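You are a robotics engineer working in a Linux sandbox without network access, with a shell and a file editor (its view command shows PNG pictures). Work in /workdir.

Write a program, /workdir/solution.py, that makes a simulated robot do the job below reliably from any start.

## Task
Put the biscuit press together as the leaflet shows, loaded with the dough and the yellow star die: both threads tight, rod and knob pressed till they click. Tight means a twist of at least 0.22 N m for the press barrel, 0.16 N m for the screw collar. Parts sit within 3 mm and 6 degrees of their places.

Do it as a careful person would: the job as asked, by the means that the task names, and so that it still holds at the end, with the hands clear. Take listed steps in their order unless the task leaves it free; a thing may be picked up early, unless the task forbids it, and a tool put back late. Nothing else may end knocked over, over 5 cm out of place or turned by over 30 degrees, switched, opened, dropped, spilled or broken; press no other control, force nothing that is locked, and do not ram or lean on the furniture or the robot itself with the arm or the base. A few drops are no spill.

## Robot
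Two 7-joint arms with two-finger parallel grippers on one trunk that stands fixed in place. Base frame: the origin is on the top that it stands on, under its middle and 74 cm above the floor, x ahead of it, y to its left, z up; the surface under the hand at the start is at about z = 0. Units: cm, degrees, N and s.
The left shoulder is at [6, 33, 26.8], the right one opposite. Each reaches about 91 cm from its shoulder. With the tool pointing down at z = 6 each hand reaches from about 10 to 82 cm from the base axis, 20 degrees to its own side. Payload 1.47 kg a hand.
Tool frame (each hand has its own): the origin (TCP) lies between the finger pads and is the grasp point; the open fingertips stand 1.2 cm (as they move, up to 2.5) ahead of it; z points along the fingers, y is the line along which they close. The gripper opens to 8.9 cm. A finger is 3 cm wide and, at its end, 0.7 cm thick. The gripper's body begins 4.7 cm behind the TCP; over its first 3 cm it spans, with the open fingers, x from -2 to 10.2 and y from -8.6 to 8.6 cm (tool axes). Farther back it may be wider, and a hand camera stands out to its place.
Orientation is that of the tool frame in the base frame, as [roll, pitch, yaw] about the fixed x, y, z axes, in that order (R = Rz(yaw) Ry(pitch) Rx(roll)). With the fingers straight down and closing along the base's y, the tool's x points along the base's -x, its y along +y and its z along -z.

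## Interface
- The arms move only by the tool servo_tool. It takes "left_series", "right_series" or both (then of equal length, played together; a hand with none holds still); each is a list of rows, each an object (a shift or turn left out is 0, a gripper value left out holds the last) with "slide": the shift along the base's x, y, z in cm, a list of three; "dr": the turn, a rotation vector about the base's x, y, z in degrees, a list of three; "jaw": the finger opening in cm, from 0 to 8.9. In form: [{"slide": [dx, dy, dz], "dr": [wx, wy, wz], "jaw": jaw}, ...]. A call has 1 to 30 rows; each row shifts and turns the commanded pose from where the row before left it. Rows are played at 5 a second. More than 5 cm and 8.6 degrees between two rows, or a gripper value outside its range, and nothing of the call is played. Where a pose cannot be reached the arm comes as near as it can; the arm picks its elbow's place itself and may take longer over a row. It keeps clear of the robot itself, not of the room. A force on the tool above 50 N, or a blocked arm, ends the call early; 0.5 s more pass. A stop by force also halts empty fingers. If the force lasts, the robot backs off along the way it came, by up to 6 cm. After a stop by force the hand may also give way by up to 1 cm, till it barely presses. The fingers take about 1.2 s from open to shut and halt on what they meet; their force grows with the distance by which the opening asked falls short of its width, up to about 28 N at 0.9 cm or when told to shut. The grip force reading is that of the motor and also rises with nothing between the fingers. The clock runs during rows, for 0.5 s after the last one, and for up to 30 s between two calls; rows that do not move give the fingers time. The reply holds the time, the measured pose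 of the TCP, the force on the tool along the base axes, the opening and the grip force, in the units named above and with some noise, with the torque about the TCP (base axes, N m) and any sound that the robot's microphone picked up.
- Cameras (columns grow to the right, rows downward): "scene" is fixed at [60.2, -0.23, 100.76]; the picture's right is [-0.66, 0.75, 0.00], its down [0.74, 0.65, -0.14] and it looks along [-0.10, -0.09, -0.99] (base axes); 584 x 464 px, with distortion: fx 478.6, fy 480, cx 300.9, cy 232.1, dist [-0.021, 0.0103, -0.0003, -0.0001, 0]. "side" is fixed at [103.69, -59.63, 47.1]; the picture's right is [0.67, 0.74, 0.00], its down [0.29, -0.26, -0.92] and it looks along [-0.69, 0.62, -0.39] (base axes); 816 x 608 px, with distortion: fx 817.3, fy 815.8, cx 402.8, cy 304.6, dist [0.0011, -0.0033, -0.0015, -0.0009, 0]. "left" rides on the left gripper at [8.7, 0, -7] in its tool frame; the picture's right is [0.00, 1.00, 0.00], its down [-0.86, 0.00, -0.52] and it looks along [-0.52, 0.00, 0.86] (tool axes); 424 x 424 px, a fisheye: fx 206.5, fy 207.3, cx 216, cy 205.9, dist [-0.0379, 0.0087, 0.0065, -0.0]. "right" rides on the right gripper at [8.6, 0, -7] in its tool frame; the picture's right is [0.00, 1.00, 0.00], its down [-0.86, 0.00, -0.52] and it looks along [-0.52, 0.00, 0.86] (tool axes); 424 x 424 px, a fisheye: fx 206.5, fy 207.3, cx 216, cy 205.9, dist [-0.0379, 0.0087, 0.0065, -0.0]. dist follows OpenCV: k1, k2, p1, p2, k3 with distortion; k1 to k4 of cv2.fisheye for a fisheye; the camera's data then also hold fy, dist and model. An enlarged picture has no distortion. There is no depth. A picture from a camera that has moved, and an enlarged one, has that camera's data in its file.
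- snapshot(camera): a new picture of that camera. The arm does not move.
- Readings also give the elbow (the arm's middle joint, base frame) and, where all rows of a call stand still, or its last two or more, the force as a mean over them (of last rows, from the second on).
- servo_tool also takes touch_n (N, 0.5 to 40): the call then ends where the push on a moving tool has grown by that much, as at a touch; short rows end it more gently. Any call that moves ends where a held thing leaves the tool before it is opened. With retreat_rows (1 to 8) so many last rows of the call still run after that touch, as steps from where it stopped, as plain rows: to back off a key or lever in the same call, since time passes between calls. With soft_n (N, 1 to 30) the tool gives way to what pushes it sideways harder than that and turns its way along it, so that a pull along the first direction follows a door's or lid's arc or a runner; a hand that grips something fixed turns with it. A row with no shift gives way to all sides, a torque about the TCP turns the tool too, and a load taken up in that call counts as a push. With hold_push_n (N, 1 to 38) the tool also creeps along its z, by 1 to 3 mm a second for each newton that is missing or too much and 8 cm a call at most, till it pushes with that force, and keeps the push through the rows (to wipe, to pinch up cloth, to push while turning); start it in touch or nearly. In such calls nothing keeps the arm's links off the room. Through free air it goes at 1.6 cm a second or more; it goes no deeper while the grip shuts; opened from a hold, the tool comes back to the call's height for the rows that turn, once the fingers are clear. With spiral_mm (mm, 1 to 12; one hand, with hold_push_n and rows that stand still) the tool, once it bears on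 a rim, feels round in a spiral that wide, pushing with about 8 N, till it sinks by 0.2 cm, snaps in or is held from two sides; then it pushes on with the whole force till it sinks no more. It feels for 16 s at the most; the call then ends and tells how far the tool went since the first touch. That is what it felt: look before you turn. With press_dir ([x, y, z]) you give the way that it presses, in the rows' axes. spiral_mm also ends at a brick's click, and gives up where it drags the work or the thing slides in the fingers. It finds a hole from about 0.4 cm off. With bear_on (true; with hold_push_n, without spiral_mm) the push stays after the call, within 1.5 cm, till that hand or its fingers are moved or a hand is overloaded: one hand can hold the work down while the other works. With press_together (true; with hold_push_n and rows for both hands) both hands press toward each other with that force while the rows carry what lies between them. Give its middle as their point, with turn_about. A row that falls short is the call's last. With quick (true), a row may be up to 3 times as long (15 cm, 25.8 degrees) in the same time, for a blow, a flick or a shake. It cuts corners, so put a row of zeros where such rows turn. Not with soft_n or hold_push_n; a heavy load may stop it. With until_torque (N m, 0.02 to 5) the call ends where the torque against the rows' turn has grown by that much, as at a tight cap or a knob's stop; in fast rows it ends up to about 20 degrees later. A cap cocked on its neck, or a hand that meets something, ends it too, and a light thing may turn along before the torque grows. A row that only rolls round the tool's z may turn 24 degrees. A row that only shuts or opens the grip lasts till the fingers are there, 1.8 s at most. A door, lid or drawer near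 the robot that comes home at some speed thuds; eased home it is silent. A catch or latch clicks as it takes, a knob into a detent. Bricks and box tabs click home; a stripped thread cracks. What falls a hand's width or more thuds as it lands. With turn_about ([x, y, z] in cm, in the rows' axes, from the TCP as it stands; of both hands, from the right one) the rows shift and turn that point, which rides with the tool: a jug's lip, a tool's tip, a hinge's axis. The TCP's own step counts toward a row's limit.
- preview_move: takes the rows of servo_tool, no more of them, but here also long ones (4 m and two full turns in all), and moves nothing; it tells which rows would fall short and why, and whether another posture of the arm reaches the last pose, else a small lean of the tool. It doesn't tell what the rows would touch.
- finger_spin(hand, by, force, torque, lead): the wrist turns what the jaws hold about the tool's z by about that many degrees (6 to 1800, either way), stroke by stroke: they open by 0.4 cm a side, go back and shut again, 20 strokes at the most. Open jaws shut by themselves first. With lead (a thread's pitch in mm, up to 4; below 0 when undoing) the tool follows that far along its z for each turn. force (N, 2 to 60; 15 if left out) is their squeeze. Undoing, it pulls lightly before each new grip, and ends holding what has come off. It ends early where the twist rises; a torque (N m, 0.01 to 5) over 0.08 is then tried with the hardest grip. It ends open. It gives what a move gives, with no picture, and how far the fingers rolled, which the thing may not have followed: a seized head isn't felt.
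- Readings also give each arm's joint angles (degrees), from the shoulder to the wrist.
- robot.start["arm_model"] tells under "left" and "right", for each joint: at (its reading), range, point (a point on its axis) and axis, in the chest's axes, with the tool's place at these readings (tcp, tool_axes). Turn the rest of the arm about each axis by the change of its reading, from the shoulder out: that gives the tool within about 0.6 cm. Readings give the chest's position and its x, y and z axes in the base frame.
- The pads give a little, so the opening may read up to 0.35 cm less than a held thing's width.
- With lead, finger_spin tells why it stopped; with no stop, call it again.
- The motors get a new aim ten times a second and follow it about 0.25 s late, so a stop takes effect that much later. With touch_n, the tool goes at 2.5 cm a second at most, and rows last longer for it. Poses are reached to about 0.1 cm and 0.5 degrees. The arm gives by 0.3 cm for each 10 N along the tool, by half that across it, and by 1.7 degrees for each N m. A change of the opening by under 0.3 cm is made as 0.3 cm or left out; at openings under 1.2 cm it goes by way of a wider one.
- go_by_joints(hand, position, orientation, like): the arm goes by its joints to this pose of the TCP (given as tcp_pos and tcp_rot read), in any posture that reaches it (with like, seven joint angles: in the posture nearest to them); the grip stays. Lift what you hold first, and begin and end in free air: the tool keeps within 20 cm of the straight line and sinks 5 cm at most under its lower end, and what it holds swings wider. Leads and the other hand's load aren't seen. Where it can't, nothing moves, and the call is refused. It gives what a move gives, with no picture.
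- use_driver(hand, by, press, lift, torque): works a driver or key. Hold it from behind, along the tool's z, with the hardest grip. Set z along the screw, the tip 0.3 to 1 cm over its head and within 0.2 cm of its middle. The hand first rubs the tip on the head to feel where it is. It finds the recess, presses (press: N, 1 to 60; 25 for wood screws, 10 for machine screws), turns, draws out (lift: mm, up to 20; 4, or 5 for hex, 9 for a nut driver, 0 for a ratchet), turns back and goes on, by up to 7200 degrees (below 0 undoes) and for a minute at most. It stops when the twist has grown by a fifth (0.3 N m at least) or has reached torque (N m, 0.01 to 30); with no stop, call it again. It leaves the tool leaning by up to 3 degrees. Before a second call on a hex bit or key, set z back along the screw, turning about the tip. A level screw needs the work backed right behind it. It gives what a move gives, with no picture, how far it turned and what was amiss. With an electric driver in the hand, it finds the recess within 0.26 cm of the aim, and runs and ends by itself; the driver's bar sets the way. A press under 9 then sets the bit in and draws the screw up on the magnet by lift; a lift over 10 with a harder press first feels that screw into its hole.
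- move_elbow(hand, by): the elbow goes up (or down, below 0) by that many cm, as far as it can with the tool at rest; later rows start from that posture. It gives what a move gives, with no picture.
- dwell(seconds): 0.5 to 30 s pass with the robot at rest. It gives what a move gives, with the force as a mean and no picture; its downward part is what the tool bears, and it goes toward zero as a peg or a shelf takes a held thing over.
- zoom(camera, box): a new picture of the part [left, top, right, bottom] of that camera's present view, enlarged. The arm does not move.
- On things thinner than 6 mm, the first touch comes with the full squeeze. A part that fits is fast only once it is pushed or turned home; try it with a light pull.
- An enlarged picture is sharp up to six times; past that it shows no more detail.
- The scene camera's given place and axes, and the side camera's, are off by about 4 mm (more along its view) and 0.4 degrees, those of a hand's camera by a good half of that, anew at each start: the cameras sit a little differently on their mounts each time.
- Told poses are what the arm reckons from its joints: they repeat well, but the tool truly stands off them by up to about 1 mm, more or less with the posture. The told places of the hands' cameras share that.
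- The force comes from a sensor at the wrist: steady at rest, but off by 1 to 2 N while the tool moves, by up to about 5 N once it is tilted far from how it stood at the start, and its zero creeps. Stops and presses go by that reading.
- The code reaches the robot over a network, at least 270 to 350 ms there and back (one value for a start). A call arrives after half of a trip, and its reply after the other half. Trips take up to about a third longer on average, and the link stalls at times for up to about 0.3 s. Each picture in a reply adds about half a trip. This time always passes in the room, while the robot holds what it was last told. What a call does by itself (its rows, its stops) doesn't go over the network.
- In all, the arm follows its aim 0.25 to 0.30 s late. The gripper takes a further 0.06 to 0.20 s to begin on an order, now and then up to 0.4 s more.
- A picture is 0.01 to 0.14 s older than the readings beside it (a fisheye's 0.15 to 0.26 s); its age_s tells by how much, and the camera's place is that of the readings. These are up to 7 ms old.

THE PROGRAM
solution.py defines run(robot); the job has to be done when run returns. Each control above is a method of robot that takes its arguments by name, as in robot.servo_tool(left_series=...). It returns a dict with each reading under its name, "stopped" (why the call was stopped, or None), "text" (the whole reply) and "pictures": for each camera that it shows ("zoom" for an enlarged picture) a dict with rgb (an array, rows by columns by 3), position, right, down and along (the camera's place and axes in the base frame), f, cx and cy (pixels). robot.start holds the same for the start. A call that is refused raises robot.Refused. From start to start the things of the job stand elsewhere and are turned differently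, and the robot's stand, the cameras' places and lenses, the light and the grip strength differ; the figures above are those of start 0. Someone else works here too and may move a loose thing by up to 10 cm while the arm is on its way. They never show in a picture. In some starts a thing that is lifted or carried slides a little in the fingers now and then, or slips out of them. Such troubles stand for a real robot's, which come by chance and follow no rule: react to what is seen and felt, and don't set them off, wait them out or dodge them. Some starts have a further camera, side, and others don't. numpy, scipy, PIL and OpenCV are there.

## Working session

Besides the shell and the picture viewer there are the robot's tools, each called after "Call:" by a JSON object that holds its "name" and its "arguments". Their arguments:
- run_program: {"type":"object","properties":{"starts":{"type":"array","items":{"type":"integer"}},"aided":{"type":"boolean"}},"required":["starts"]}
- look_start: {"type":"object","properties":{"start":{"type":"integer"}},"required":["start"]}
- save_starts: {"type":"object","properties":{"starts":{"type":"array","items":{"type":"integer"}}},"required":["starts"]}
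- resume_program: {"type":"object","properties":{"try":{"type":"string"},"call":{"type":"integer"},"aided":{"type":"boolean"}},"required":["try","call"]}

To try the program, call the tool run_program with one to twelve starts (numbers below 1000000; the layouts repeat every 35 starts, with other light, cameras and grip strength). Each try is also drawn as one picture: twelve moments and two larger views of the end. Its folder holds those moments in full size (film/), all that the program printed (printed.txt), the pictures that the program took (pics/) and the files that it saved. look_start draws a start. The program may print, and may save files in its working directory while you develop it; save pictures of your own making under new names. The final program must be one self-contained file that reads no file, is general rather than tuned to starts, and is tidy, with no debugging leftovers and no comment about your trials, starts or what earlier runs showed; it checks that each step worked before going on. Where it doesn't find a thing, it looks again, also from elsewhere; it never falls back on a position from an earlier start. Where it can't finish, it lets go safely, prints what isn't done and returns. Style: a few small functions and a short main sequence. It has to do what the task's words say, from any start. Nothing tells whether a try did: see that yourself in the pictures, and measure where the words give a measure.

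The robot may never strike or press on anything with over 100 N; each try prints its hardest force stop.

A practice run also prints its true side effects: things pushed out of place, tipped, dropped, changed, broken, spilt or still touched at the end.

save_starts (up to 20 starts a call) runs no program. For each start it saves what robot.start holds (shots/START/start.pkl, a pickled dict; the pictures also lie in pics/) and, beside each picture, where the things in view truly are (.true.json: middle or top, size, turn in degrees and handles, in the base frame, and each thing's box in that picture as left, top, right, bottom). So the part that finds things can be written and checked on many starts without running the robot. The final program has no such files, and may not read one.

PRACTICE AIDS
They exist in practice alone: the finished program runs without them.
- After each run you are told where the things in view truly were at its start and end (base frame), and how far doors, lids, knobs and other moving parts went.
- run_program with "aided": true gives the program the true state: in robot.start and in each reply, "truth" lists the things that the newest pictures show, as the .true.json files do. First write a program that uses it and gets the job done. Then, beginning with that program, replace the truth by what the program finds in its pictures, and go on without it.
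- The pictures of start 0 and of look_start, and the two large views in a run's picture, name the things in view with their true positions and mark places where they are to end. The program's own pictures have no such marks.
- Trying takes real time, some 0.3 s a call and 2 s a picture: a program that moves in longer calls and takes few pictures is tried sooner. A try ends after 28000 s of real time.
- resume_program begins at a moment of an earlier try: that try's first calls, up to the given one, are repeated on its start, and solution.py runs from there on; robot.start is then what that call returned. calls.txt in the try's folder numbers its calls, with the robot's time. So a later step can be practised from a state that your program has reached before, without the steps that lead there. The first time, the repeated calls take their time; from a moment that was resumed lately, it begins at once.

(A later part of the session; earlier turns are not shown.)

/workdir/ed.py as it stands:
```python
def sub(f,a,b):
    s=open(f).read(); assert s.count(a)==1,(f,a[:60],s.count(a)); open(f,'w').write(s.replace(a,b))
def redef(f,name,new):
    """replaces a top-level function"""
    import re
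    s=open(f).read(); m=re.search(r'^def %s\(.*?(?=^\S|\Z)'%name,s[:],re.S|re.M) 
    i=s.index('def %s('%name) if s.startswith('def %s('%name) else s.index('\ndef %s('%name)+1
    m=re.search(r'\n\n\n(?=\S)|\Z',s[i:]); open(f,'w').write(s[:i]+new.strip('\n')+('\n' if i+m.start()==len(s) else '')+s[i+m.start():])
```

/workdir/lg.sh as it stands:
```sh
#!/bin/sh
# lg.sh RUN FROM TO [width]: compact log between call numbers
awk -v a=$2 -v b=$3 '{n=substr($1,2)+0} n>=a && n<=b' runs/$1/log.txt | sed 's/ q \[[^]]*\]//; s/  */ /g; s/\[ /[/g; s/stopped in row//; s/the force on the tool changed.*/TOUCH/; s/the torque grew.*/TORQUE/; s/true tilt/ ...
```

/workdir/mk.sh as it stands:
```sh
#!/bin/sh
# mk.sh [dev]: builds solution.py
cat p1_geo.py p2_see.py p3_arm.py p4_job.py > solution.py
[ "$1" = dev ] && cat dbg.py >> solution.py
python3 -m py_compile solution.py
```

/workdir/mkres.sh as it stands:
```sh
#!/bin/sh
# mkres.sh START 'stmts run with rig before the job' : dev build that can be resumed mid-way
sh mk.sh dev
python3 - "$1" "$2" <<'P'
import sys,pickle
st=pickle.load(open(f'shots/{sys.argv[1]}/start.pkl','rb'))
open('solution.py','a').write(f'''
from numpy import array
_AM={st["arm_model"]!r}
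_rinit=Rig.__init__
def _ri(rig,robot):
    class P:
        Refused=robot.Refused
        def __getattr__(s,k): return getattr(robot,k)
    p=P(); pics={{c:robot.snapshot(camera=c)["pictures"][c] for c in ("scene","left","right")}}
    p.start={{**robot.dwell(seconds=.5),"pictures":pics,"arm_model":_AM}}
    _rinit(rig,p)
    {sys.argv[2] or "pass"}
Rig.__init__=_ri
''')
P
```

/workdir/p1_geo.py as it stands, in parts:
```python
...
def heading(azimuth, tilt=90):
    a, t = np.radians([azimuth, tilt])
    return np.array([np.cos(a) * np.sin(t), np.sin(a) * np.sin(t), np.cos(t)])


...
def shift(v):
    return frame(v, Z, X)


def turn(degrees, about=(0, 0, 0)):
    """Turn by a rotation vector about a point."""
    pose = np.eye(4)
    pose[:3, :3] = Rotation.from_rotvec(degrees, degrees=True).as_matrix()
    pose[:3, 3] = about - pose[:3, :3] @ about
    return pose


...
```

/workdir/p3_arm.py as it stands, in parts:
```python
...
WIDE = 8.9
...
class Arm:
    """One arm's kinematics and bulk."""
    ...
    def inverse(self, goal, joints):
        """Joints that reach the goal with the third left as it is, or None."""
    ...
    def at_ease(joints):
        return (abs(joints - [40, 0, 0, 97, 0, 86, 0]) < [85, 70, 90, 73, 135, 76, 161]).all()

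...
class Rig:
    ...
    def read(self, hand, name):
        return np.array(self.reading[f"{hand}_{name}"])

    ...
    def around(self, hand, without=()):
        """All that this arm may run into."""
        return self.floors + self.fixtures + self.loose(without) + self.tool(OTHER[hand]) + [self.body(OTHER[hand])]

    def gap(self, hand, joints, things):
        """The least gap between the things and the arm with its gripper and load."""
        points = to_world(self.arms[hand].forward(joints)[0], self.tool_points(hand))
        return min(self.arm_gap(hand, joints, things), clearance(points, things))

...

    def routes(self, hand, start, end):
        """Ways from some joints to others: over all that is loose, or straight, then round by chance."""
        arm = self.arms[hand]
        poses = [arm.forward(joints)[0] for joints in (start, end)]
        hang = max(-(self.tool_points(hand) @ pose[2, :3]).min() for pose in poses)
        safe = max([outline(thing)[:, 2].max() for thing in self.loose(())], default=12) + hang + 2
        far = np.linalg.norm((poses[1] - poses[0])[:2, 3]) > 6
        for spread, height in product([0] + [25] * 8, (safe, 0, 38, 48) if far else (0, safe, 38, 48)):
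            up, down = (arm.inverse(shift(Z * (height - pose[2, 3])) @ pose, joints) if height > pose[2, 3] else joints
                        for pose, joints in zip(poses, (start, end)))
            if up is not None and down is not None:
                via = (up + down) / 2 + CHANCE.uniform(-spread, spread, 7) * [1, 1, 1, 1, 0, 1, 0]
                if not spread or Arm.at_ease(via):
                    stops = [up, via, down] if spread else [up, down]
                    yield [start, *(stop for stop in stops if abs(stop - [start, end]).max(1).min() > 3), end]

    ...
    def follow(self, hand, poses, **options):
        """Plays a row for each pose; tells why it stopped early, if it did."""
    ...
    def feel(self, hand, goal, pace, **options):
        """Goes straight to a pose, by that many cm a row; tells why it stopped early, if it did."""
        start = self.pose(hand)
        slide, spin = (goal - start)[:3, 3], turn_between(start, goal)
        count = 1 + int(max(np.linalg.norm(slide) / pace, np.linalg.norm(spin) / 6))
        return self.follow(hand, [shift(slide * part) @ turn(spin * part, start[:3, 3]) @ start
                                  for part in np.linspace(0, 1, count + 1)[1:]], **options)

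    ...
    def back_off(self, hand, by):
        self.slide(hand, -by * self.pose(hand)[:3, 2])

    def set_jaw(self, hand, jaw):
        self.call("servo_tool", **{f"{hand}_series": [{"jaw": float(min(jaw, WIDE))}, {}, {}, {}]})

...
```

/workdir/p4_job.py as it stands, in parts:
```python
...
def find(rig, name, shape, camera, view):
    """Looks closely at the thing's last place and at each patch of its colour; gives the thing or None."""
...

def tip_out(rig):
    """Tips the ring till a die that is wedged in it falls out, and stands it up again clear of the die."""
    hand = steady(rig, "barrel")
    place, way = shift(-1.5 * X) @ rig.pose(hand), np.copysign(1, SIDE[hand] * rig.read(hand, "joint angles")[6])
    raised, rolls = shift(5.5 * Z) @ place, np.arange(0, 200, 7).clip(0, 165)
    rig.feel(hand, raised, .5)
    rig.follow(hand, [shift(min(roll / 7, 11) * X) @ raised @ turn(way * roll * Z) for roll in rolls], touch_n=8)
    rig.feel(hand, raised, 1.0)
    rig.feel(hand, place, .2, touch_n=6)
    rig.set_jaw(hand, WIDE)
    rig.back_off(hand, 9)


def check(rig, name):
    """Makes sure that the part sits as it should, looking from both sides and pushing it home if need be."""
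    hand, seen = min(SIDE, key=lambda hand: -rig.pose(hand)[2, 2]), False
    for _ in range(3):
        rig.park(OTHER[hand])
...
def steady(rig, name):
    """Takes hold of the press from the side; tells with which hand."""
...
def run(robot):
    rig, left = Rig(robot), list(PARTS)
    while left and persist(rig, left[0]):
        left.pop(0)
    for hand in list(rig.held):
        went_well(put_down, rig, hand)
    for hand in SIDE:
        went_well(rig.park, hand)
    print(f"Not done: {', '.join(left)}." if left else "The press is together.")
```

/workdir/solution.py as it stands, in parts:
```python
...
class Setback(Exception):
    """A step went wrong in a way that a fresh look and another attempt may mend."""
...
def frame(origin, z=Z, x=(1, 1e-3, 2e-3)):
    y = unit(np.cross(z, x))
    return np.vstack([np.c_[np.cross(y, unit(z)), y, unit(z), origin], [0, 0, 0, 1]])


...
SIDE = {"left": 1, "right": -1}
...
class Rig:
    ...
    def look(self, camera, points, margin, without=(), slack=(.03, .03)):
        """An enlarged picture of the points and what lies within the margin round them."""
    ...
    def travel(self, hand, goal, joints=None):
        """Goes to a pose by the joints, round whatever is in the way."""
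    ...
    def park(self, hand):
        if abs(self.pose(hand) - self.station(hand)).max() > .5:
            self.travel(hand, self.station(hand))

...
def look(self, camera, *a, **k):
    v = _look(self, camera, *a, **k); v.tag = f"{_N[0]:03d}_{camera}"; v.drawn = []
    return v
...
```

```bash
cd /workdir && sh lg.sh 046_start14 0 270 150 | grep "tip_out\|rec die\|seen_in\|SETB\|HEARD\|29 rows\|STOP" | cut -c1-150; grep -h "leaflet" runs/040_start14/*.txt | cut -c1-100 | head -3; ls runs/046_start14 | grep -v "^[ov][0-9]"
```

```text
[5] rec die sc 0.91 foot [43.48 -1.37 0.53] tilt 0.0 err [-0.82 -0.07 -1.62] tt 148 ['005_scene']
[26] seen_in_place -> sc 0.75 foot [-0.01 0.04 2.59] tilt 0.4 0.4s
[30] t235 R 30 rows [44.1 -0.98 6.2 ] F [0.2 0.2 0.1] Mz 0.0 op 0.0 22.3 STOP  24  TOUCH
[36] seen_in_place -> sc 0.72 foot [-0.04 -0.03 2.58] tilt 0.6 0.3s
[40] t260 L 30 rows [44.13 -1.07 5.96] F [0.3 -0.2 -0.5] Mz 0.02 op 0.0 23.0 STOP  26  TOUCH
[46] seen_in_place -> sc 0.74 foot [-0. 0.05 2.58] tilt 0.1 0.3s
[50] t286 R 30 rows [44.13 -0.99 6.12] F [0.1 0.5 0.1] Mz 0.0 op 0.0 22.7 STOP  25  TOUCH
[59] > tip_out []
[72] t330 L 29 rows [53.58 -0.77 9.27] F [-1.6 1.7 -0.6] Mz 0.34 op 5.72 25.4 left hand out of reach, approached as far as the arm can: row 11 (row 11
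[76] SETBACK in check the die is not seen in its place
[89] seen_in_place -> sc 0.58 foot [0.08 0. 2.04] tilt 6.2 0.2s
[93] t378 L 30 rows [42.87 -1.35 6.03] F [0.4 -0.1 -0.6] Mz 0.02 op 0.0 21.3 STOP  25  TOUCH
[99] seen_in_place -> sc 0.77 foot [0. 0.04 2.59] tilt 0.2 0.3s
[103] t404 R 30 rows [42.78 -1.26 6.16] F [0.2 0.7 0.2] Mz 0.0 op 0.0 21.4 STOP  25  TOUCH
[109] seen_in_place -> sc 0.77 foot [0.08 -0.01 2.52] tilt 5.2 0.3s
[113] t427 L 30 rows [42.87 -1.34 5.99] F [0.2 0.3 -0.3] Mz 0.02 op 0.0 20.3 STOP  27  TOUCH
[119] > tip_out []
[132] t468 L 29 rows [53.52 -1.01 9.14] F [-2.1 2.2 -0.4] Mz 0.43 op 5.72 26.9 left hand out of reach, approached as far as the arm can: row 12 (row 1
[136] SETBACK in check the die is not seen in its place
[148] seen_in_place -> sc 0.62 foot [0.08 0.04 2.32] tilt 4.2 0.3s
[152] t515 R 30 rows [41.59 -1.57 6.15] F [0.1 0.3 0.1] Mz 0.0 op 0.0 22.5 STOP  25  TOUCH
[158] seen_in_place -> sc 0.75 foot [-0.02 -0.04 2.59] tilt 1.1 0.3s
[162] t539 L 30 rows [41.7 -1.67 5.92] F [0.3 -0.5 -0.6] Mz 0.02 op 0.0 22.9 STOP  26  TOUCH
[168] seen_in_place -> sc 0.75 foot [0.01 0.05 2.6 ] tilt 0.1 0.3s
[172] t564 R 30 rows [41.69 -1.63 6.04] F [0. 0.2 0.1] Mz 0.0 op 0.0 21.7 STOP  25  TOUCH
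[178] > tip_out []
[191] t606 L 29 rows [52.93 -1.44 9.12] F [-2.2 2.2 0.1] Mz 0.43 op 5.72 27.1 
[195] SETBACK in check the die is not seen in its place
[208] seen_in_place -> sc 0.08 foot [0. 0.05 1.87] tilt 5.4 0.3s
[212] seen_in_place -> sc 0.07 foot [-0.03 -0.06 1.52] tilt 7.7 0.2s
[216] seen_in_place -> sc 0.07 foot [0.01 0.04 1.88] tilt 3.7 0.3s
[216] SETBACK in check the die is not seen in its place
[223] rec die sc 0.10 foot [42.59 -3.91 2.9 ] tilt 93.1 err [-16.3 1.96 2.48] tt 180 ['223_scene']
[224] rec die sc 0.90 foot [59.31 -5.75 1.42] tilt 0.0 err [0.31 0.45 1.37] tt 180 ['224_scene']
[227] rec die sc 0.89 foot [58.81 -5.82 -0.28] tilt 0.0 err [-0.19 0.38 -0.33] tt 180 ['227_left']
[229] rec die sc 0.90 foot [58.91 -5.86 0.21] tilt 1.4 err [-0.08 0.34 0.16] tt 180 ['227_left', '229_left']
[256] seen_in_place -> sc 0.74 foot [-0.02 0. 1.37] tilt 0.4 0.2s
calls.txt
film
film.png
fits.pkl
log.txt
pics
printed.txt
solution.py
```

```bash
cd /workdir && grep "^\[\(6[2-9]\|7[0-6]\|13[0-4]\|19[0-2]\)\]" runs/046_start14/log.txt | sed 's/  */ /g' | cut -c1-260
```

```text
[62] t308 L joints [53.48 6.7 15.4 ] F [-1.9 2.4 0.5] Mz 0.44 op 8.88 0.1 q [ 7 52 3 66 44 108 -135] 
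[63] t309 L joints [53.59 6.76 8.88] F [-1.9 1.9 0.1] Mz 0.41 op 8.88 0.0 q [ 7 59 3 66 43 103 -139] 
[64] fit press sc 0.84 foot [44.82 -1.29 -0. ] tilt 0.0 err [ 0.62 -0.09 -0. ] true tilt 0 ['064_left']
[64] easiest -> ('left', 'z', array([-0.79, -0.45, -0.42]), 'x', array([-0.37, -0.21, 0.91]), array([ 1., 69., 30., 58., 20., 101., -130.])) 0.3s
[65] t312 L jaw 8.9 [53.52 6.76 8.84] F [-2.3 2.2 0.1] Mz 0.45 op 8.88 0.0 q [ 7 59 3 66 43 103 -139] 
[66] t313 L joints [51.04 2.33 6.55] F [-2. 1.9 0.4] Mz 0.38 op 8.88 0.0 q [ 0 70 31 58 19 101 -130] 
[67] fit press sc 0.83 foot [44.6 -1.38 -0. ] tilt 0.0 err [ 0.4 -0.18 -0. ] true tilt 0 ['067_left']
[68] t316 L 1 rows [49.64 1.4 5.88] F [-1.9 1.7 0.3] Mz 0.36 op 8.88 0.0 q [ 0 68 31 64 20 97 -131] 
[69] t319 L 13 rows [45.56 -0.83 3.79] F [-1.8 1.9 0.2] Mz 0.38 op 8.88 0.1 q [ 0 64 32 76 21 88 -133] 
[70] t321 L jaw 0.0 [45.61 -0.8 3.81] F [-1.9 2.3 0.5] Mz 0.4 op 5.75 26.8 q [ 0 64 32 76 21 88 -133] 
[71] t325 L 12 rows [44.18 -0.8 9.32] F [-1.8 1.7 -0.3] Mz 0.35 op 5.75 27.1 q [ -3 55 34 83 24 88 -131] 
[72] t330 L 29 rows [53.58 -0.77 9.27] F [-1.6 1.7 -0.6] Mz 0.34 op 5.72 25.4 q [ 12 85 24 21 28 117 -55] left hand out of reach, approached as far as the arm can: row 11 (row 11: the arm is stretched; short by 0.5 cm and 3.0 |the left upper arm leant on somet
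[73] t333 L 12 rows [44.1 -0.72 9.26] F [-1.6 2.1 -0.3] Mz 0.37 op 5.72 26.3 q [ -4 56 36 84 22 88 -130] 
[74] t340 L 28 rows [44.04 -0.71 3.95] F [-1.7 2. -0.3] Mz 0.37 op 5.72 26.2 q [ -3 62 34 81 20 85 -132] 
[75] t342 L jaw 8.9 [44.04 -0.71 3.97] F [-1.7 2. 0.4] Mz 0.37 op 8.88 0.0 q [ -3 62 34 81 20 85 -132] 
[76] t344 L 5 rows [51.12 3.33 7.73] F [-2. 1.4 0. ] Mz 0.32 op 8.88 0.0 q [ -2 69 33 58 18 102 -129] 
[76] SETBACK in check the die is not seen in its place
[76] > recover []
[130] t459 L jaw 0.0 [44.53 -1.06 3.67] F [-1.9 1.8 0.5] Mz 0.35 op 5.72 27.4 q [ 18 57 4 78 42 95 -144] 
[131] t462 L 12 rows [43.03 -1.05 9.22] F [-1.7 2.2 -0.5] Mz 0.4 op 5.72 27.7 q [ 18 48 5 85 42 96 -142] 
[132] t468 L 29 rows [53.52 -1.01 9.14] F [-2.1 2.2 -0.4] Mz 0.43 op 5.72 26.9 q [ 16 84 1 20 49 120 -52] left hand out of reach, approached as far as the arm can: row 12 (row 12: the arm is stretched; short by 0.5 cm and 3.0 |the left upper arm leant on somet
[133] t471 L 13 rows [43.06 -0.99 9.14] F [-1.4 1.8 -0.1] Mz 0.33 op 5.72 27.2 q [ 10 49 16 85 36 92 -138] 
[134] t478 L 28 rows [43.06 -0.98 3.66] F [-2.5 2.1 4.6] Mz 0.34 op 5.72 27.4 q [ 10 56 16 83 35 89 -141] 
[190] t598 L 12 rows [42.06 -1.41 9.23] F [-1.7 1.8 -0.2] Mz 0.36 op 5.72 27.3 q [ 19 47 4 87 44 95 -144] 
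[191] t606 L 29 rows [52.93 -1.44 9.12] F [-2.2 2.2 0.1] Mz 0.43 op 5.72 27.1 q [ 19 78 -5 31 53 118 35] 
[192] t613 L 28 rows [42.01 -1.46 9.13] F [-2.1 2.3 -0.3] Mz 0.44 op 5.72 26.8 q [ 16 47 9 87 41 94 -142] 
```

View /workdir/runs/046_start14/film.png

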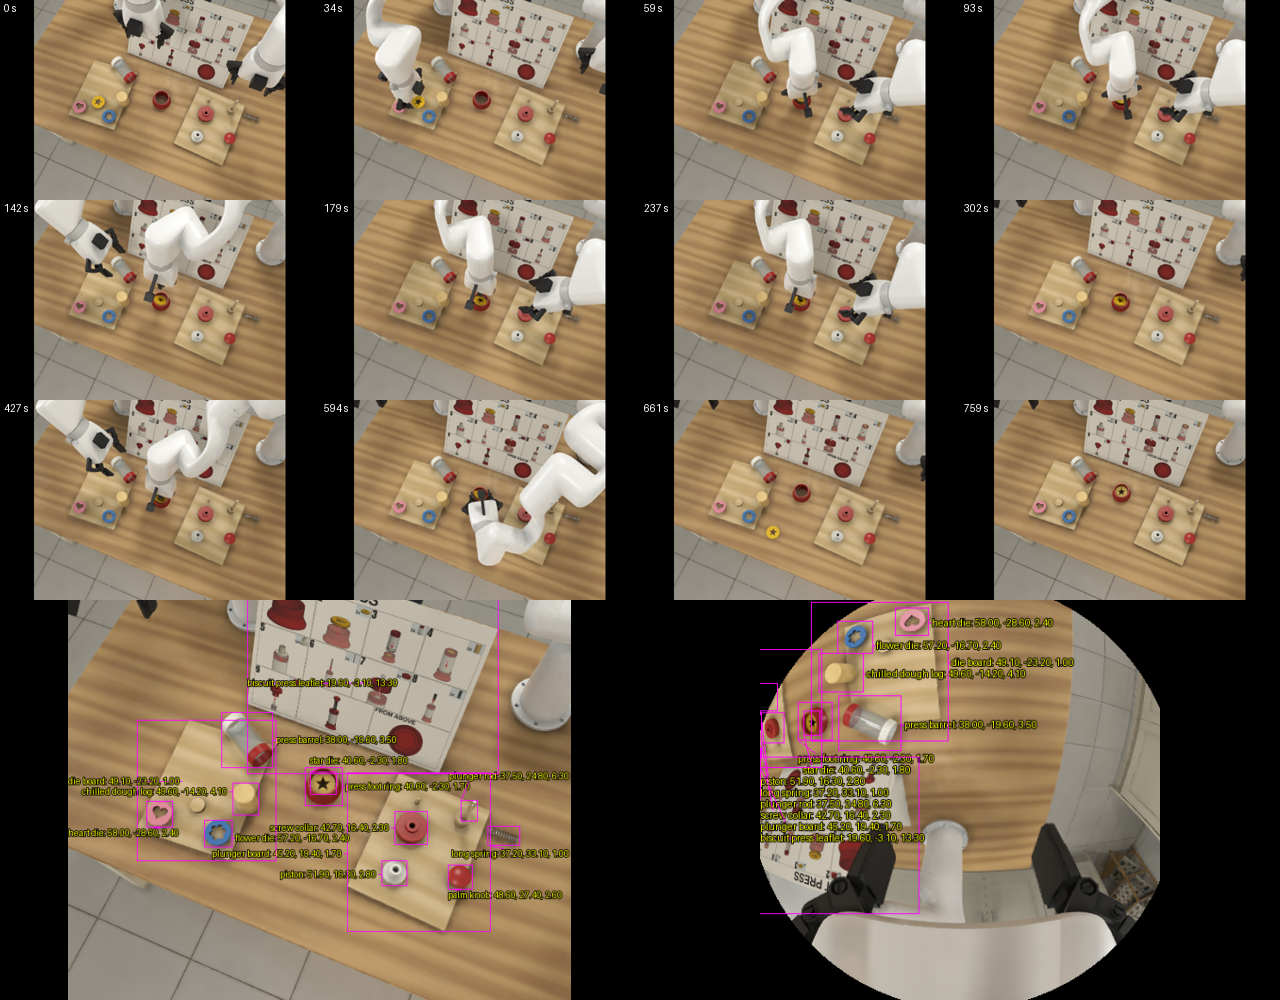

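```bash
cd /workdir && cat > /tmp/c.py <<'E'
from ed import *
redef('p4_job.py','tip_out','''
def tip_out(rig):
    """Tips the ring, off to a free side, till a die that is wedged in it falls out; stands it up again."""
    hand = steady(rig, "barrel")
    place, rolls = rig.pose(hand), np.arange(0, 200, 7).clip(0, 165)
    for height, azimuth, way in product((6, 9), range(0, 360, 30), (1, -1)):
        poses = [shift(height * Z + min(roll / 7, 10) * heading(azimuth)) @ place @ turn(way * roll * Z)
                 for roll in rolls]
        if rig.can_follow(hand, poses, rig.around(hand, ["press"])):
            rig.feel(hand, poses[0], .5)
            rig.follow(hand, poses + poses[::-1], touch_n=8)
            rig.feel(hand, poses[0], 1.0)
            rig.feel(hand, place, .2, touch_n=6)
            break
    rig.set_jaw(hand, WIDE)
    rig.back_off(hand, 9)
''')
sub('p3_arm.py','''    def routes(self, hand, start, end):''','''    def can_follow(self, hand, poses, things):
        """Whether arm and gripper can go through the poses from where they are, clear of the things."""
        joints = self.read(hand, "joint angles")
        for pose in poses:
            joints = self.arms[hand].inverse(pose, joints)
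            if joints is None or not Arm.at_ease(joints) or self.gap(hand, joints, things) < 1.5:
                return False
        return True

    def routes(self, hand, start, end):''')
E
python3 - < /tmp/c.py; sh mkres.sh 14 'survey(rig,"press"); build(rig,"die",1.4); rig.things.pop("die",0); persist(rig,"die"); survey(rig); raise Setback("end of test")'; grep -c "leant" runs/0[2-4]*/log.txt | grep -v ":0"
```

```text
runs/033_start109/log.txt:3
runs/046_start14/log.txt:2
```

Call:
{"name": "resume_program", "arguments": {"try": "040_start14", "call": 110, "aided": true}}

```text
start 14: the program ran to its end; ended at 487 s after 161 calls; force stops 0; side effects: none; picture: runs/047_start14/film.png
truly, at the start (base frame, cm): press foot ring middle [43.2, -1.1, 1.7], turned 68.0 degrees; star die middle [53.6, -22.9, 2.4], turned 94.0 degrees; chilled dough log middle [49.6, -14.2, 4.1], turned -79.0 degrees; piston middle [51.9, 16.3, 2.8], turned 69.0 degrees; long spring middle [37.2, 33.1, 1.0], turned 0.0 degrees; press barrel middle [38.0, -19.4, 3.5], turned -11.0 degrees; plunger rod middle [37.5, 24.8, 6.3], turned 87.0 degrees; screw collar middle [42.7, 16.4, 2.3], turned 97.0 degrees; palm knob middle [48.6, 27.4, 2.6], turned 149.0 degrees; plunger board middle [45.2, 19.4, 1.7], turned 87.0 degrees; biscuit press leaflet middle [19.6, -1.4, 13.3], turned 89.0 degrees; flower die middle [57.2, -16.7, 2.4], turned 94.0 degrees; die board middle [49.1, -23.2, 1.0], turned 94.0 degrees; heart die middle [58.0, -28.6, 2.4], turned 94.0 degrees
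truly, at the end (base frame, cm): press foot ring middle [44.3, -1.7, 1.7], turned 66.0 degrees; star die middle [44.3, -1.7, 1.8], turned 27.0 degrees; chilled dough log middle [49.6, -14.2, 4.1], turned -79.0 degrees; piston middle [51.9, 16.3, 2.8], turned 69.0 degrees; long spring middle [37.2, 33.1, 1.0], turned 0.0 degrees; press barrel middle [38.0, -19.6, 3.5], turned -32.0 degrees; plunger rod middle [37.5, 24.8, 6.3], turned 87.0 degrees; screw collar middle [42.7, 16.4, 2.3], turned 97.0 degrees; palm knob middle [48.6, 27.4, 2.6], turned 149.0 degrees; plunger board middle [45.2, 19.4, 1.7], turned 87.0 degrees; die board middle [49.1, -23.2, 1.0], turned 94.0 degrees; heart die middle [58.0, -28.6, 2.4], turned 94.0 degrees; flower die middle [57.2, -16.7, 2.4], turned 94.0 degrees
Setback: the die is not seen in its place.
Setback: the die is not seen in its place.
ig); raise Setback("end of test")
                                                                                                         ^^^^^^^^^^^^^^^^^^^^^^^^^^^^
<run_path>.Setback: end of test
```

```bash
cd /workdir; grep -c leant runs/047_start14/log.txt; sh lg.sh 047_start14 70 80 150; grep -B3 -A1 "leant" runs/033_start109/log.txt | sed 's/  */ /g' | cut -c1-300
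```

```text
0
[70] t317 L jaw 0.0 [45.76 -0.83 3.66] F [-2.5 1.7 0.2] Mz 0.41 op 5.75 27.3 
[71] t321 L 13 rows [45.81 -0.82 9.72] F [-1.6 1.7 -0.7] Mz 0.32 op 5.75 27.2 
[72] t330 L 30 rows [50.68 7.85 9.62] F [-2.1 1.7 -0.5] Mz 0.36 op 5.75 27.5 
[73] t338 L 28 rows [45.72 -0.85 9.59] F [-1.6 1.8 -0.6] Mz 0.35 op 5.72 26.0 
[74] t339 L 1 rows [45.73 -0.81 9.73] F [-1.9 1.9 -0.3] Mz 0.38 op 5.72 26.2 
[75] t346 L 30 rows [45.75 -0.85 3.68] F [-2.2 1.5 -0.3] Mz 0.36 op 5.72 25.5 
[76] t347 L 1 rows [45.77 -0.86 3.67] F [-2.8 2.1 3.9] Mz 0.34 op 5.72 25.6 
[77] t350 L jaw 8.9 [45.77 -0.86 3.67] F [-2.2 1.3 0.3] Mz 0.32 op 8.88 0.0 
[78] t352 L 5 rows [52.83 3.19 7.19] F [-2.2 1.4 0.6] Mz 0.34 op 8.88 0.0 
[78] SETBACK in check the die is not seen in its place
[78] > recover []
[80] t355 L jaw 8.9 [52.85 3.21 7.19] F [-2. 1.7 0.6] Mz 0.37 op 8.88 0.0 
[137] > recover []
[139] t219 L jaw 8.9 [55.99 12.02 32. ] F [-0.2 0.1 0.1] Mz 0.01 op 8.88 0.0 q [22 13 1 86 0 81 23] 
[140] t221 R jaw 8.9 [44.19 -1.7 7.13] F [ 0.3 0. -0.1] Mz -0.01 op 8.88 0.0 q [34 42 1 84 9 87 -1] 
[141] t223 R 11 rows [44.31 -1.61 7.39] F [ 0.2 0. -0.4] Mz -0.01 op 8.88 0.1 q [ -3 58 57 83 -28 92 24] STOP stopped in row 1 (right hand): the arm was blocked (upper arm on something outside); the commanded pose is now the right upper arm leant on something, up to 53 N|hardest press of base, trunk
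[141] > do_step ['die']
[141] > survey ['press', 'die']
[142] t226 L joints [35.02 37.9 31.96] F [-0.4 0.1 0.3] Mz 0.0 op 8.88 0.0 q [ -9 -36 0 134 0 82 -10] the right upper arm leant on something, up to 45 N|hardest press of base, trunk or arm so far: 51 N|stops so far: 1
[143] t227 R joints [44.53 -1.7 15.99] F [ 0.4 0.1 -0.2] Mz 0.0 op 8.88 0.1 q [ -2 50 57 78 -22 100 23] the right upper arm leant on something, up to 44 N|hardest press of base, trunk or arm so far: 51 N|stops so far: 1
[144] t230 R joints [ 34.91 -38.05 32.01] F [ 0.3 0. -0.1] Mz 0.0 op 8.88 0.0 q [-10 -37 0 134 0 82 -10] hardest press of base, trunk or arm so far: 51 N|stops so far: 1
```

```bash
cd /workdir && cat > /tmp/c.py <<'E'
from ed import *
redef('p4_job.py','find_from_elsewhere','''
def find_from_elsewhere(rig, name, shape):
    """Goes over the table with the hands' cameras."""
    for hand in SIDE:
        for x, y in ((42, 34), (56, 34), (56, 12), (42, 12)):
            point = np.array([x, SIDE[hand] * y, 0])
            rig.travel(hand, frame([x, np.clip(point[1], -50, rig.wall - 15), 32], -Z, X))
            thing = find(rig, name, shape, hand, rig.look(hand, point, 17, [name]))
            if thing:
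                break
        rig.park(hand)
        if thing:
            return thing
    raise Setback(f"the {name} was not found")
''')
E
python3 - < /tmp/c.py; sh mk.sh dev && sed -i 's/rig, left = Rig(robot), list(PARTS)/rig, left = Rig(robot), ["die"]/' solution.py; sed -i 's/\\|Error\\|HEARD/\\|Error\\|HEARD\\|leant\\|> tip_out/' sm.sh; cat sm.sh
```

```text
#!/bin/sh
# sm.sh RUNPREFIX: one summary block per start
for d in runs/$1_*; do echo "== $d $(tail -1 $d/log.txt)"; grep "SETBACK\|seen_in\|> poke\|> put_down\|> find_from\|Error\|HEARD\|leant\|> tip_out" $d/log.txt | grep -v "HEARD snap" | sed 's/ q \[[^]]*\]//; s/  */ /g; s/ seen_in_place -> sc//; s/foot \[ *[-0-9.]* *[-0-9.]* */z/; s/ *\] tilt /,/; s/ [0-9.]*s$//; s/.* HEARD/HEARD/; s/0\././' | cut -c1-110 | tr '\n' ';'; echo; done
```

Call:
{"name": "run_program", "arguments": {"starts": [14,118,119,13], "aided": true}}

```text
start 14: the program ran to its end; ended at 108 s after 61 calls; force stops 0; side effects: none; picture: runs/048_start14/film.png
truly, at the start (base frame, cm): press foot ring middle [43.2, -1.1, 1.7], turned 68.0 degrees; star die middle [53.6, -22.9, 2.4], turned 94.0 degrees; chilled dough log middle [49.6, -14.2, 4.1], turned -79.0 degrees; piston middle [51.9, 16.3, 2.8], turned 69.0 degrees; long spring middle [37.2, 33.1, 1.0], turned 0.0 degrees; press barrel middle [38.0, -19.4, 3.5], turned -11.0 degrees; plunger rod middle [37.5, 24.8, 6.3], turned 87.0 degrees; screw collar middle [42.7, 16.4, 2.3], turned 97.0 degrees; palm knob middle [48.6, 27.4, 2.6], turned 149.0 degrees; plunger board middle [45.2, 19.4, 1.7], turned 87.0 degrees; biscuit press leaflet middle [19.6, -1.4, 13.3], turned 89.0 degrees; flower die middle [57.2, -16.7, 2.4], turned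 94.0 degrees; die board middle [49.1, -23.2, 1.0], turned 94.0 degrees; heart die middle [58.0, -28.6, 2.4], turned 94.0 degrees
truly, at the end (base frame, cm): press foot ring middle [43.2, -1.1, 1.7], turned 68.0 degrees; star die middle [43.2, -1.0, 1.8], turned -157.0 degrees; chilled dough log middle [49.6, -14.2, 4.1], turned -79.0 degrees; piston middle [51.9, 16.3, 2.8], turned 69.0 degrees; long spring middle [37.2, 33.1, 1.0], turned 0.0 degrees; press barrel middle [38.2, -20.0, 3.5], turned -30.0 degrees; plunger rod middle [37.5, 24.8, 6.3], turned 87.0 degrees; screw collar middle [42.7, 16.4, 2.3], turned 97.0 degrees; palm knob middle [48.6, 27.4, 2.6], turned 149.0 degrees; plunger board middle [45.2, 19.4, 1.7], turned 87.0 degrees; die board middle [49.1, -23.2, 1.0], turned 94.0 degrees; heart die middle [58.0, -28.6, 2.4], turned 94.0 degrees; flower die middle [57.2, -16.7, 2.4], turned 94.0 degrees
The press is together.

start 118: the program ran to its end; ended at 113 s after 60 calls; force stops 0; side effects: none; picture: runs/048_start118/film.png
truly, at the start (base frame, cm): press foot ring middle [48.1, 1.1, 1.7], turned 76.0 degrees; star die middle [49.4, -21.6, 2.4], turned 96.0 degrees; chilled dough log middle [39.2, -21.9, 4.1], turned 146.0 degrees; piston middle [56.6, 17.6, 2.8], turned 36.0 degrees; long spring middle [32.8, 28.8, 2.8], turned 128.0 degrees; press barrel middle [41.7, -31.5, 3.5], turned 62.0 degrees; plunger rod middle [38.5, 25.8, 6.3], turned 93.0 degrees; screw collar middle [47.1, 14.5, 2.3], turned -132.0 degrees; palm knob middle [60.0, 27.0, 1.6], turned 51.0 degrees; flower die middle [52.8, -15.2, 2.4], turned 96.0 degrees; plunger board middle [46.7, 21.2, 1.7], turned 93.0 degrees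; die board middle [45.0, -22.0, 1.0], turned 96.0 degrees; heart die middle [54.0, -27.1, 2.4], turned 96.0 degrees; biscuit press leaflet middle [20.1, -1.0, 13.3], turned 89.0 degrees
truly, at the end (base frame, cm): press foot ring middle [48.1, 1.2, 1.7], turned 76.0 degrees; star die middle [48.1, 1.2, 1.8], turned -138.0 degrees; chilled dough log middle [39.2, -21.9, 4.1], turned 146.0 degrees; piston middle [56.6, 17.6, 2.8], turned 36.0 degrees; long spring middle [32.8, 28.8, 2.8], turned 128.0 degrees; press barrel middle [41.9, -31.1, 3.5], turned 61.0 degrees; plunger rod middle [38.5, 25.8, 6.3], turned 93.0 degrees; screw collar middle [47.1, 14.5, 2.3], turned -132.0 degrees; palm knob middle [60.0, 27.0, 1.6], turned 51.0 degrees; die board middle [45.0, -22.0, 1.0], turned 96.0 degrees; heart die middle [54.0, -27.1, 2.4], turned 96.0 degrees; plunger board middle [46.7, 21.2, 1.7], turned 93.0 degrees; flower die middle [52.9, -15.2, 2.4], turned 96.0 degrees
The press is together.

start 119: the program ran to its end; ended at 112 s after 62 calls; force stops 0; side effects: none; picture: runs/048_start119/film.png
truly, at the start (base frame, cm): press foot ring middle [43.2, -1.1, 1.7], turned 68.0 degrees; star die middle [53.6, -22.9, 2.4], turned 94.0 degrees; chilled dough log middle [49.6, -14.2, 4.1], turned -79.0 degrees; piston middle [51.9, 16.3, 2.8], turned 69.0 degrees; long spring middle [37.2, 33.1, 1.0], turned 0.0 degrees; press barrel middle [38.0, -19.4, 3.5], turned -11.0 degrees; plunger rod middle [37.5, 24.8, 6.3], turned 87.0 degrees; screw collar middle [42.7, 16.4, 2.3], turned 97.0 degrees; palm knob middle [48.6, 27.4, 2.6], turned 149.0 degrees; flower die middle [57.2, -16.7, 2.4], turned 94.0 degrees; plunger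 board middle [45.2, 19.4, 1.7], turned 87.0 degrees; die board middle [49.1, -23.2, 1.0], turned 94.0 degrees; biscuit press leaflet middle [19.6, -1.4, 13.3], turned 89.0 degrees; heart die middle [58.0, -28.6, 2.4], turned 94.0 degrees
truly, at the end (base frame, cm): press foot ring middle [43.2, -1.2, 1.7], turned 68.0 degrees; star die middle [43.3, -1.2, 1.8], turned -155.0 degrees; chilled dough log middle [49.6, -14.2, 4.1], turned -79.0 degrees; piston middle [51.9, 16.3, 2.8], turned 69.0 degrees; long spring middle [37.2, 33.1, 1.0], turned 0.0 degrees; press barrel middle [38.5, -20.3, 3.5], turned -30.0 degrees; plunger rod middle [37.5, 24.8, 6.3], turned 87.0 degrees; screw collar middle [42.7, 16.4, 2.3], turned 97.0 degrees; palm knob middle [48.6, 27.4, 2.6], turned 149.0 degrees; die board middle [49.1, -23.2, 1.0], turned 94.0 degrees; plunger board middle [45.2, 19.4, 1.7], turned 87.0 degrees; heart die middle [58.0, -28.6, 2.4], turned 94.0 degrees; flower die middle [57.2, -16.7, 2.4], turned 94.0 degrees
The press is together.

start 13: the program ran to its end; ended at 107 s after 60 calls; force stops 0; side effects: none; picture: runs/048_start13/film.png
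truly, at the start (base frame, cm): press foot ring middle [48.1, 1.1, 1.7], turned 76.0 degrees; star die middle [49.5, -21.5, 2.4], turned 96.0 degrees; chilled dough log middle [39.2, -21.9, 4.1], turned 146.0 degrees; piston middle [56.6, 17.6, 2.8], turned 36.0 degrees; long spring middle [32.8, 28.9, 2.8], turned 128.0 degrees; press barrel middle [41.7, -31.4, 3.5], turned 62.0 degrees; plunger rod middle [38.5, 25.8, 6.3], turned 93.0 degrees; screw collar middle [47.1, 14.5, 2.3], turned -132.0 degrees; palm knob middle [60.0, 27.0, 1.6], turned 51.0 degrees; flower die middle [52.9, -15.2, 2.4], turned 96.0 degrees; heart die middle [54.0, -27.1, 2.4], turned 96.0 degrees; die board middle [45.0, -22.0, 1.0], turned 96.0 degrees; plunger board middle [46.7, 21.2, 1.7], turned 93.0 degrees; biscuit press leaflet middle [20.1, -1.0, 13.3], turned 89.0 degrees
truly, at the end (base frame, cm): press foot ring middle [48.1, 1.2, 1.7], turned 76.0 degrees; star die middle [48.0, 1.2, 1.8], turned -136.0 degrees; chilled dough log middle [39.2, -21.9, 4.1], turned 146.0 degrees; piston middle [56.6, 17.6, 2.8], turned 36.0 degrees; long spring middle [32.8, 28.9, 2.8], turned 128.0 degrees; press barrel middle [41.9, -31.0, 3.5], turned 61.0 degrees; plunger rod middle [38.5, 25.8, 6.3], turned 93.0 degrees; screw collar middle [47.1, 14.5, 2.3], turned -132.0 degrees; palm knob middle [60.0, 27.0, 1.6], turned 51.0 degrees; die board middle [45.0, -22.0, 1.0], turned 96.0 degrees; heart die middle [54.0, -27.1, 2.4], turned 96.0 degrees; plunger board middle [46.7, 21.2, 1.7], turned 93.0 degrees; flower die middle [52.9, -15.2, 2.4], turned 96.0 degrees
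The press is together.
```

```bash
cd /workdir && sh mk.sh && cp solution.py sol_v2.py && sh mk.sh dev
```

```text
(no output)
```

Call:
{"name": "run_program", "arguments": {"starts": [20,21,22,23,24]}}

```text
start 20: the program ran to its end; ended at 1247 s after 598 calls; force stops 0; side effects: none; picture: runs/049_start20/film.png
truly, at the start (base frame, cm): press foot ring middle [45.6, -2.7, 1.7], turned 105.0 degrees; star die middle [51.9, -24.9, 2.4], turned 81.0 degrees; chilled dough log middle [37.2, -13.9, 4.1], turned 95.0 degrees; piston middle [55.7, 22.1, 2.8], turned -168.0 degrees; long spring middle [34.4, 16.1, 3.8], turned -166.0 degrees; press barrel middle [43.1, -26.7, 3.5], turned 120.0 degrees; plunger rod middle [38.0, 26.0, 6.3], turned 90.0 degrees; screw collar middle [32.6, 25.3, 2.0], turned 100.0 degrees; palm knob middle [55.9, 34.2, 1.6], turned 86.0 degrees; biscuit press leaflet middle [18.6, -2.6, 13.3], turned 84.0 degrees; plunger board middle [46.0, 21.0, 1.7], turned 90.0 degrees; flower die middle [56.8, -19.6, 2.4], turned 81.0 degrees; die board middle [47.5, -24.2, 1.0], turned 81.0 degrees; heart die middle [54.9, -31.5, 2.4], turned 81.0 degrees
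truly, at the end (base frame, cm): press foot ring middle [46.1, -2.7, 1.7], turned 103.0 degrees; star die middle [46.1, -2.7, 1.8], turned 40.0 degrees; chilled dough log middle [46.0, -2.6, 5.2], turned 132.0 degrees; piston middle [46.1, -2.7, 10.1], turned 155.0 degrees; long spring middle [46.0, -2.8, 16.5], turned 136.0 degrees; press barrel middle [46.1, -2.7, 7.3], turned -14.0 degrees; plunger rod middle [46.1, -2.7, 15.6], turned 55.0 degrees; screw collar middle [46.1, -2.7, 12.5], turned -40.0 degrees; palm knob middle [46.1, -2.7, 21.2], turned 31.0 degrees; heart die middle [54.9, -31.5, 2.4], turned 81.0 degrees; die board middle [47.5, -24.2, 1.0], turned 81.0 degrees; plunger board middle [45.9, 21.3, 1.7], turned 89.0 degrees; flower die middle [56.8, -19.6, 2.4], turned 81.0 degrees; biscuit press leaflet middle [19.4, -2.9, 13.3], turned 86.0 degrees
Setback: there is no free way for the arm.
The press is together.

start 21: the program ran to its end; ended at 1197 s after 564 calls; force stops 0; side effects: none; picture: runs/049_start21/film.png
truly, at the start (base frame, cm): press foot ring middle [42.2, -8.7, 1.7], turned 75.0 degrees; star die middle [50.5, -28.0, 2.4], turned 90.0 degrees; chilled dough log middle [33.8, -21.5, 4.1], turned 16.0 degrees; piston middle [53.1, 16.0, 2.8], turned 2.0 degrees; long spring middle [36.2, 8.8, 3.8], turned -37.0 degrees; press barrel middle [46.1, -19.1, 3.5], turned 125.0 degrees; plunger rod middle [37.8, 20.2, 6.3], turned 84.0 degrees; screw collar middle [44.9, 11.3, 2.3], turned -56.0 degrees; palm knob middle [46.2, 22.7, 2.6], turned -59.0 degrees; plunger board middle [45.2, 14.4, 1.7], turned 84.0 degrees; biscuit press leaflet middle [18.7, -5.0, 13.3], turned 90.0 degrees; flower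 die middle [54.5, -22.0, 2.4], turned 90.0 degrees; die board middle [46.0, -28.0, 1.0], turned 90.0 degrees; heart die middle [54.5, -34.0, 2.4], turned 90.0 degrees
truly, at the end (base frame, cm): press foot ring middle [42.3, -8.0, 1.7], turned 72.0 degrees; star die middle [42.2, -8.0, 1.8], turned -170.0 degrees; chilled dough log middle [42.3, -8.2, 5.2], turned 44.0 degrees; piston middle [42.3, -8.0, 10.1], turned -34.0 degrees; long spring middle [42.3, -8.1, 16.5], turned -72.0 degrees; press barrel middle [42.3, -8.0, 7.3], turned 80.0 degrees; plunger rod middle [42.3, -8.0, 15.6], turned 48.0 degrees; screw collar middle [42.3, -8.0, 12.5], turned 93.0 degrees; palm knob middle [42.3, -8.0, 21.2], turned -92.0 degrees; die board middle [46.0, -28.0, 1.0], turned 90.0 degrees; heart die middle [54.5, -34.0, 2.4], turned 90.0 degrees; plunger board middle [45.2, 14.4, 1.7], turned 84.0 degrees; flower die middle [54.5, -22.0, 2.4], turned 90.0 degrees; biscuit press leaflet middle [18.7, -5.0, 13.3], turned 90.0 degrees
Setback: the knob slipped from the fingers.
The press is together.

start 22: the program ran to its end; ended at 1244 s after 581 calls; force stops 0; side effects: press dough broken; picture: runs/049_start22/film.png
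truly, at the start (base frame, cm): press foot ring middle [48.7, 2.5, 1.7], turned 89.0 degrees; star die middle [52.9, -16.1, 2.4], turned 101.0 degrees; chilled dough log middle [41.4, -21.6, 4.1], turned -145.0 degrees; piston middle [32.3, 29.0, 2.4], turned -97.0 degrees; long spring middle [38.6, 18.9, 3.8], turned 104.0 degrees; press barrel middle [50.2, -25.1, 3.5], turned -158.0 degrees; plunger rod middle [38.0, 31.0, 6.3], turned 90.0 degrees; screw collar middle [45.9, 28.3, 2.3], turned -80.0 degrees; palm knob middle [58.6, 37.7, 1.6], turned -179.0 degrees; plunger board middle [46.0, 26.0, 1.7], turned 90.0 degrees; flower die middle [55.7, -9.5, 2.4], turned 101.0 degrees; die board middle [48.4, -16.9, 1.0], turned 101.0 degrees; biscuit press leaflet middle [21.4, 2.4, 13.3], turned 92.0 degrees; heart die middle [57.9, -21.3, 2.4], turned 101.0 degrees
truly, at the end (base frame, cm): press foot ring middle [48.2, 1.9, 1.7], turned 92.0 degrees; star die middle [48.2, 1.9, 1.8], turned -154.0 degrees; chilled dough log middle [48.3, 1.8, 4.9], turned -111.0 degrees; piston middle [48.1, 1.9, 9.5], turned -67.0 degrees; long spring middle [38.4, 19.3, 3.8], turned 103.0 degrees; press barrel middle [48.2, 1.9, 7.4], turned -22.0 degrees; plunger rod middle [50.1, -33.3, 0.5], turned 0.0 degrees; screw collar middle [45.9, 28.6, 2.3], turned -81.0 degrees; palm knob middle [58.6, 37.7, 1.6], turned -179.0 degrees; plunger board middle [45.9, 26.3, 1.7], turned 89.0 degrees; die board middle [48.4, -16.9, 1.0], turned 101.0 degrees; heart die middle [57.9, -21.3, 2.4], turned 101.0 degrees; biscuit press leaflet middle [21.4, 2.4, 13.3], turned 92.0 degrees
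Setback: stopped (right hand): the held thing left the tool; the commanded pose is now the measured one.
Setback: there is no free way for the arm.
Setback: the rod did not click.
Setback: the rod did not click.
Setback: the rod did not click.
Setback: the rod did not click.
Setback: the rod did not click.
Setback: the rod did not click.
Setback: the fingers were stopped short of the rod.
Setback: the fingers missed the rod.
Setback: the fingers were stopped short of the rod.
Not done: rod, collar, spring, knob.

start 23: the program ran to its end; ended at 1312 s after 645 calls; force stops 0; side effects: none; picture: runs/049_start23/film.png
truly, at the start (base frame, cm): press foot ring middle [43.9, -0.3, 1.7], turned 116.0 degrees; star die middle [50.8, -24.6, 2.4], turned 87.0 degrees; chilled dough log middle [27.6, -26.5, 2.0], turned -98.0 degrees; piston middle [59.8, 20.1, 2.4], turned 61.0 degrees; long spring middle [42.8, 11.8, 3.8], turned 19.0 degrees; press barrel middle [41.6, -22.4, 3.5], turned -112.0 degrees; plunger rod middle [38.0, 26.0, 6.3], turned 90.0 degrees; screw collar middle [45.4, 21.8, 2.3], turned 150.0 degrees; palm knob middle [55.7, 34.6, 1.6], turned 122.0 degrees; flower die middle [55.1, -18.8, 2.4], turned 87.0 degrees; die board middle [46.3, -24.3, 1.0], turned 87.0 degrees; biscuit press leaflet middle [18.7, 0.6, 13.3], turned 88.0 degrees; heart die middle [54.4, -30.8, 2.4], turned 87.0 degrees; plunger board middle [46.0, 21.0, 1.7], turned 90.0 degrees
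truly, at the end (base frame, cm): press foot ring middle [43.2, -0.2, 1.7], turned 116.0 degrees; star die middle [43.2, -0.3, 1.8], turned 159.0 degrees; chilled dough log middle [43.2, 0.0, 5.2], turned -21.0 degrees; piston middle [43.2, -0.2, 10.1], turned 20.0 degrees; long spring middle [43.3, -0.2, 16.5], turned -45.0 degrees; press barrel middle [43.2, -0.2, 7.4], turned 20.0 degrees; plunger rod middle [43.2, -0.2, 15.6], turned 51.0 degrees; screw collar middle [43.2, -0.2, 12.5], turned -60.0 degrees; palm knob middle [43.2, -0.2, 21.2], turned 69.0 degrees; heart die middle [54.4, -30.8, 2.4], turned 87.0 degrees; die board middle [46.3, -24.3, 1.0], turned 87.0 degrees; plunger board middle [46.0, 21.2, 1.7], turned 90.0 degrees; flower die middle [55.1, -18.8, 2.4], turned 87.0 degrees
Setback: the barrel slipped from the fingers.
Setback: the dough slipped from the fingers.
Setback: the fingers missed the knob.
The press is together.

start 24: the program ran to its end; ended at 1260 s after 583 calls; force stops 0; side effects: none; picture: runs/049_start24/film.png
truly, at the start (base frame, cm): press foot ring middle [44.5, -7.0, 1.7], turned 78.0 degrees; star die middle [49.9, -29.3, 2.4], turned 86.0 degrees; chilled dough log middle [43.4, -27.4, 4.1], turned 172.0 degrees; piston middle [58.4, 14.5, 2.8], turned 159.0 degrees; long spring middle [35.3, 23.5, 3.8], turned -140.0 degrees; press barrel middle [33.6, -34.9, 3.5], turned 14.0 degrees; plunger rod middle [39.5, 22.7, 6.3], turned 89.0 degrees; screw collar middle [45.9, 17.6, 2.3], turned -130.0 degrees; palm knob middle [56.4, 28.7, 1.6], turned -164.0 degrees; flower die middle [54.3, -23.6, 2.4], turned 86.0 degrees; biscuit press leaflet middle [19.2, -4.1, 13.3], turned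 93.0 degrees; die board middle [45.4, -28.9, 1.0], turned 86.0 degrees; plunger board middle [47.4, 17.6, 1.7], turned 89.0 degrees; heart die middle [53.4, -35.5, 2.4], turned 86.0 degrees
truly, at the end (base frame, cm): press foot ring middle [44.5, -6.9, 1.7], turned 78.0 degrees; star die middle [44.5, -6.9, 1.8], turned 92.0 degrees; chilled dough log middle [44.5, -7.0, 5.2], turned -166.0 degrees; piston middle [44.5, -6.9, 10.1], turned 122.0 degrees; long spring middle [44.6, -7.0, 16.5], turned -177.0 degrees; press barrel middle [44.5, -6.9, 7.4], turned -44.0 degrees; plunger rod middle [44.5, -6.9, 15.6], turned 52.0 degrees; screw collar middle [44.5, -6.9, 12.5], turned 122.0 degrees; palm knob middle [44.5, -6.9, 21.2], turned 160.0 degrees; die board middle [45.4, -28.9, 1.0], turned 86.0 degrees; heart die middle [53.4, -35.5, 2.4], turned 86.0 degrees; flower die middle [54.3, -23.6, 2.4], turned 86.0 degrees; plunger board middle [47.4, 17.6, 1.7], turned 89.0 degrees; biscuit press leaflet middle [19.2, -4.1, 13.3], turned 93.0 degrees
Setback: the fingers missed the collar.
The press is together.
```

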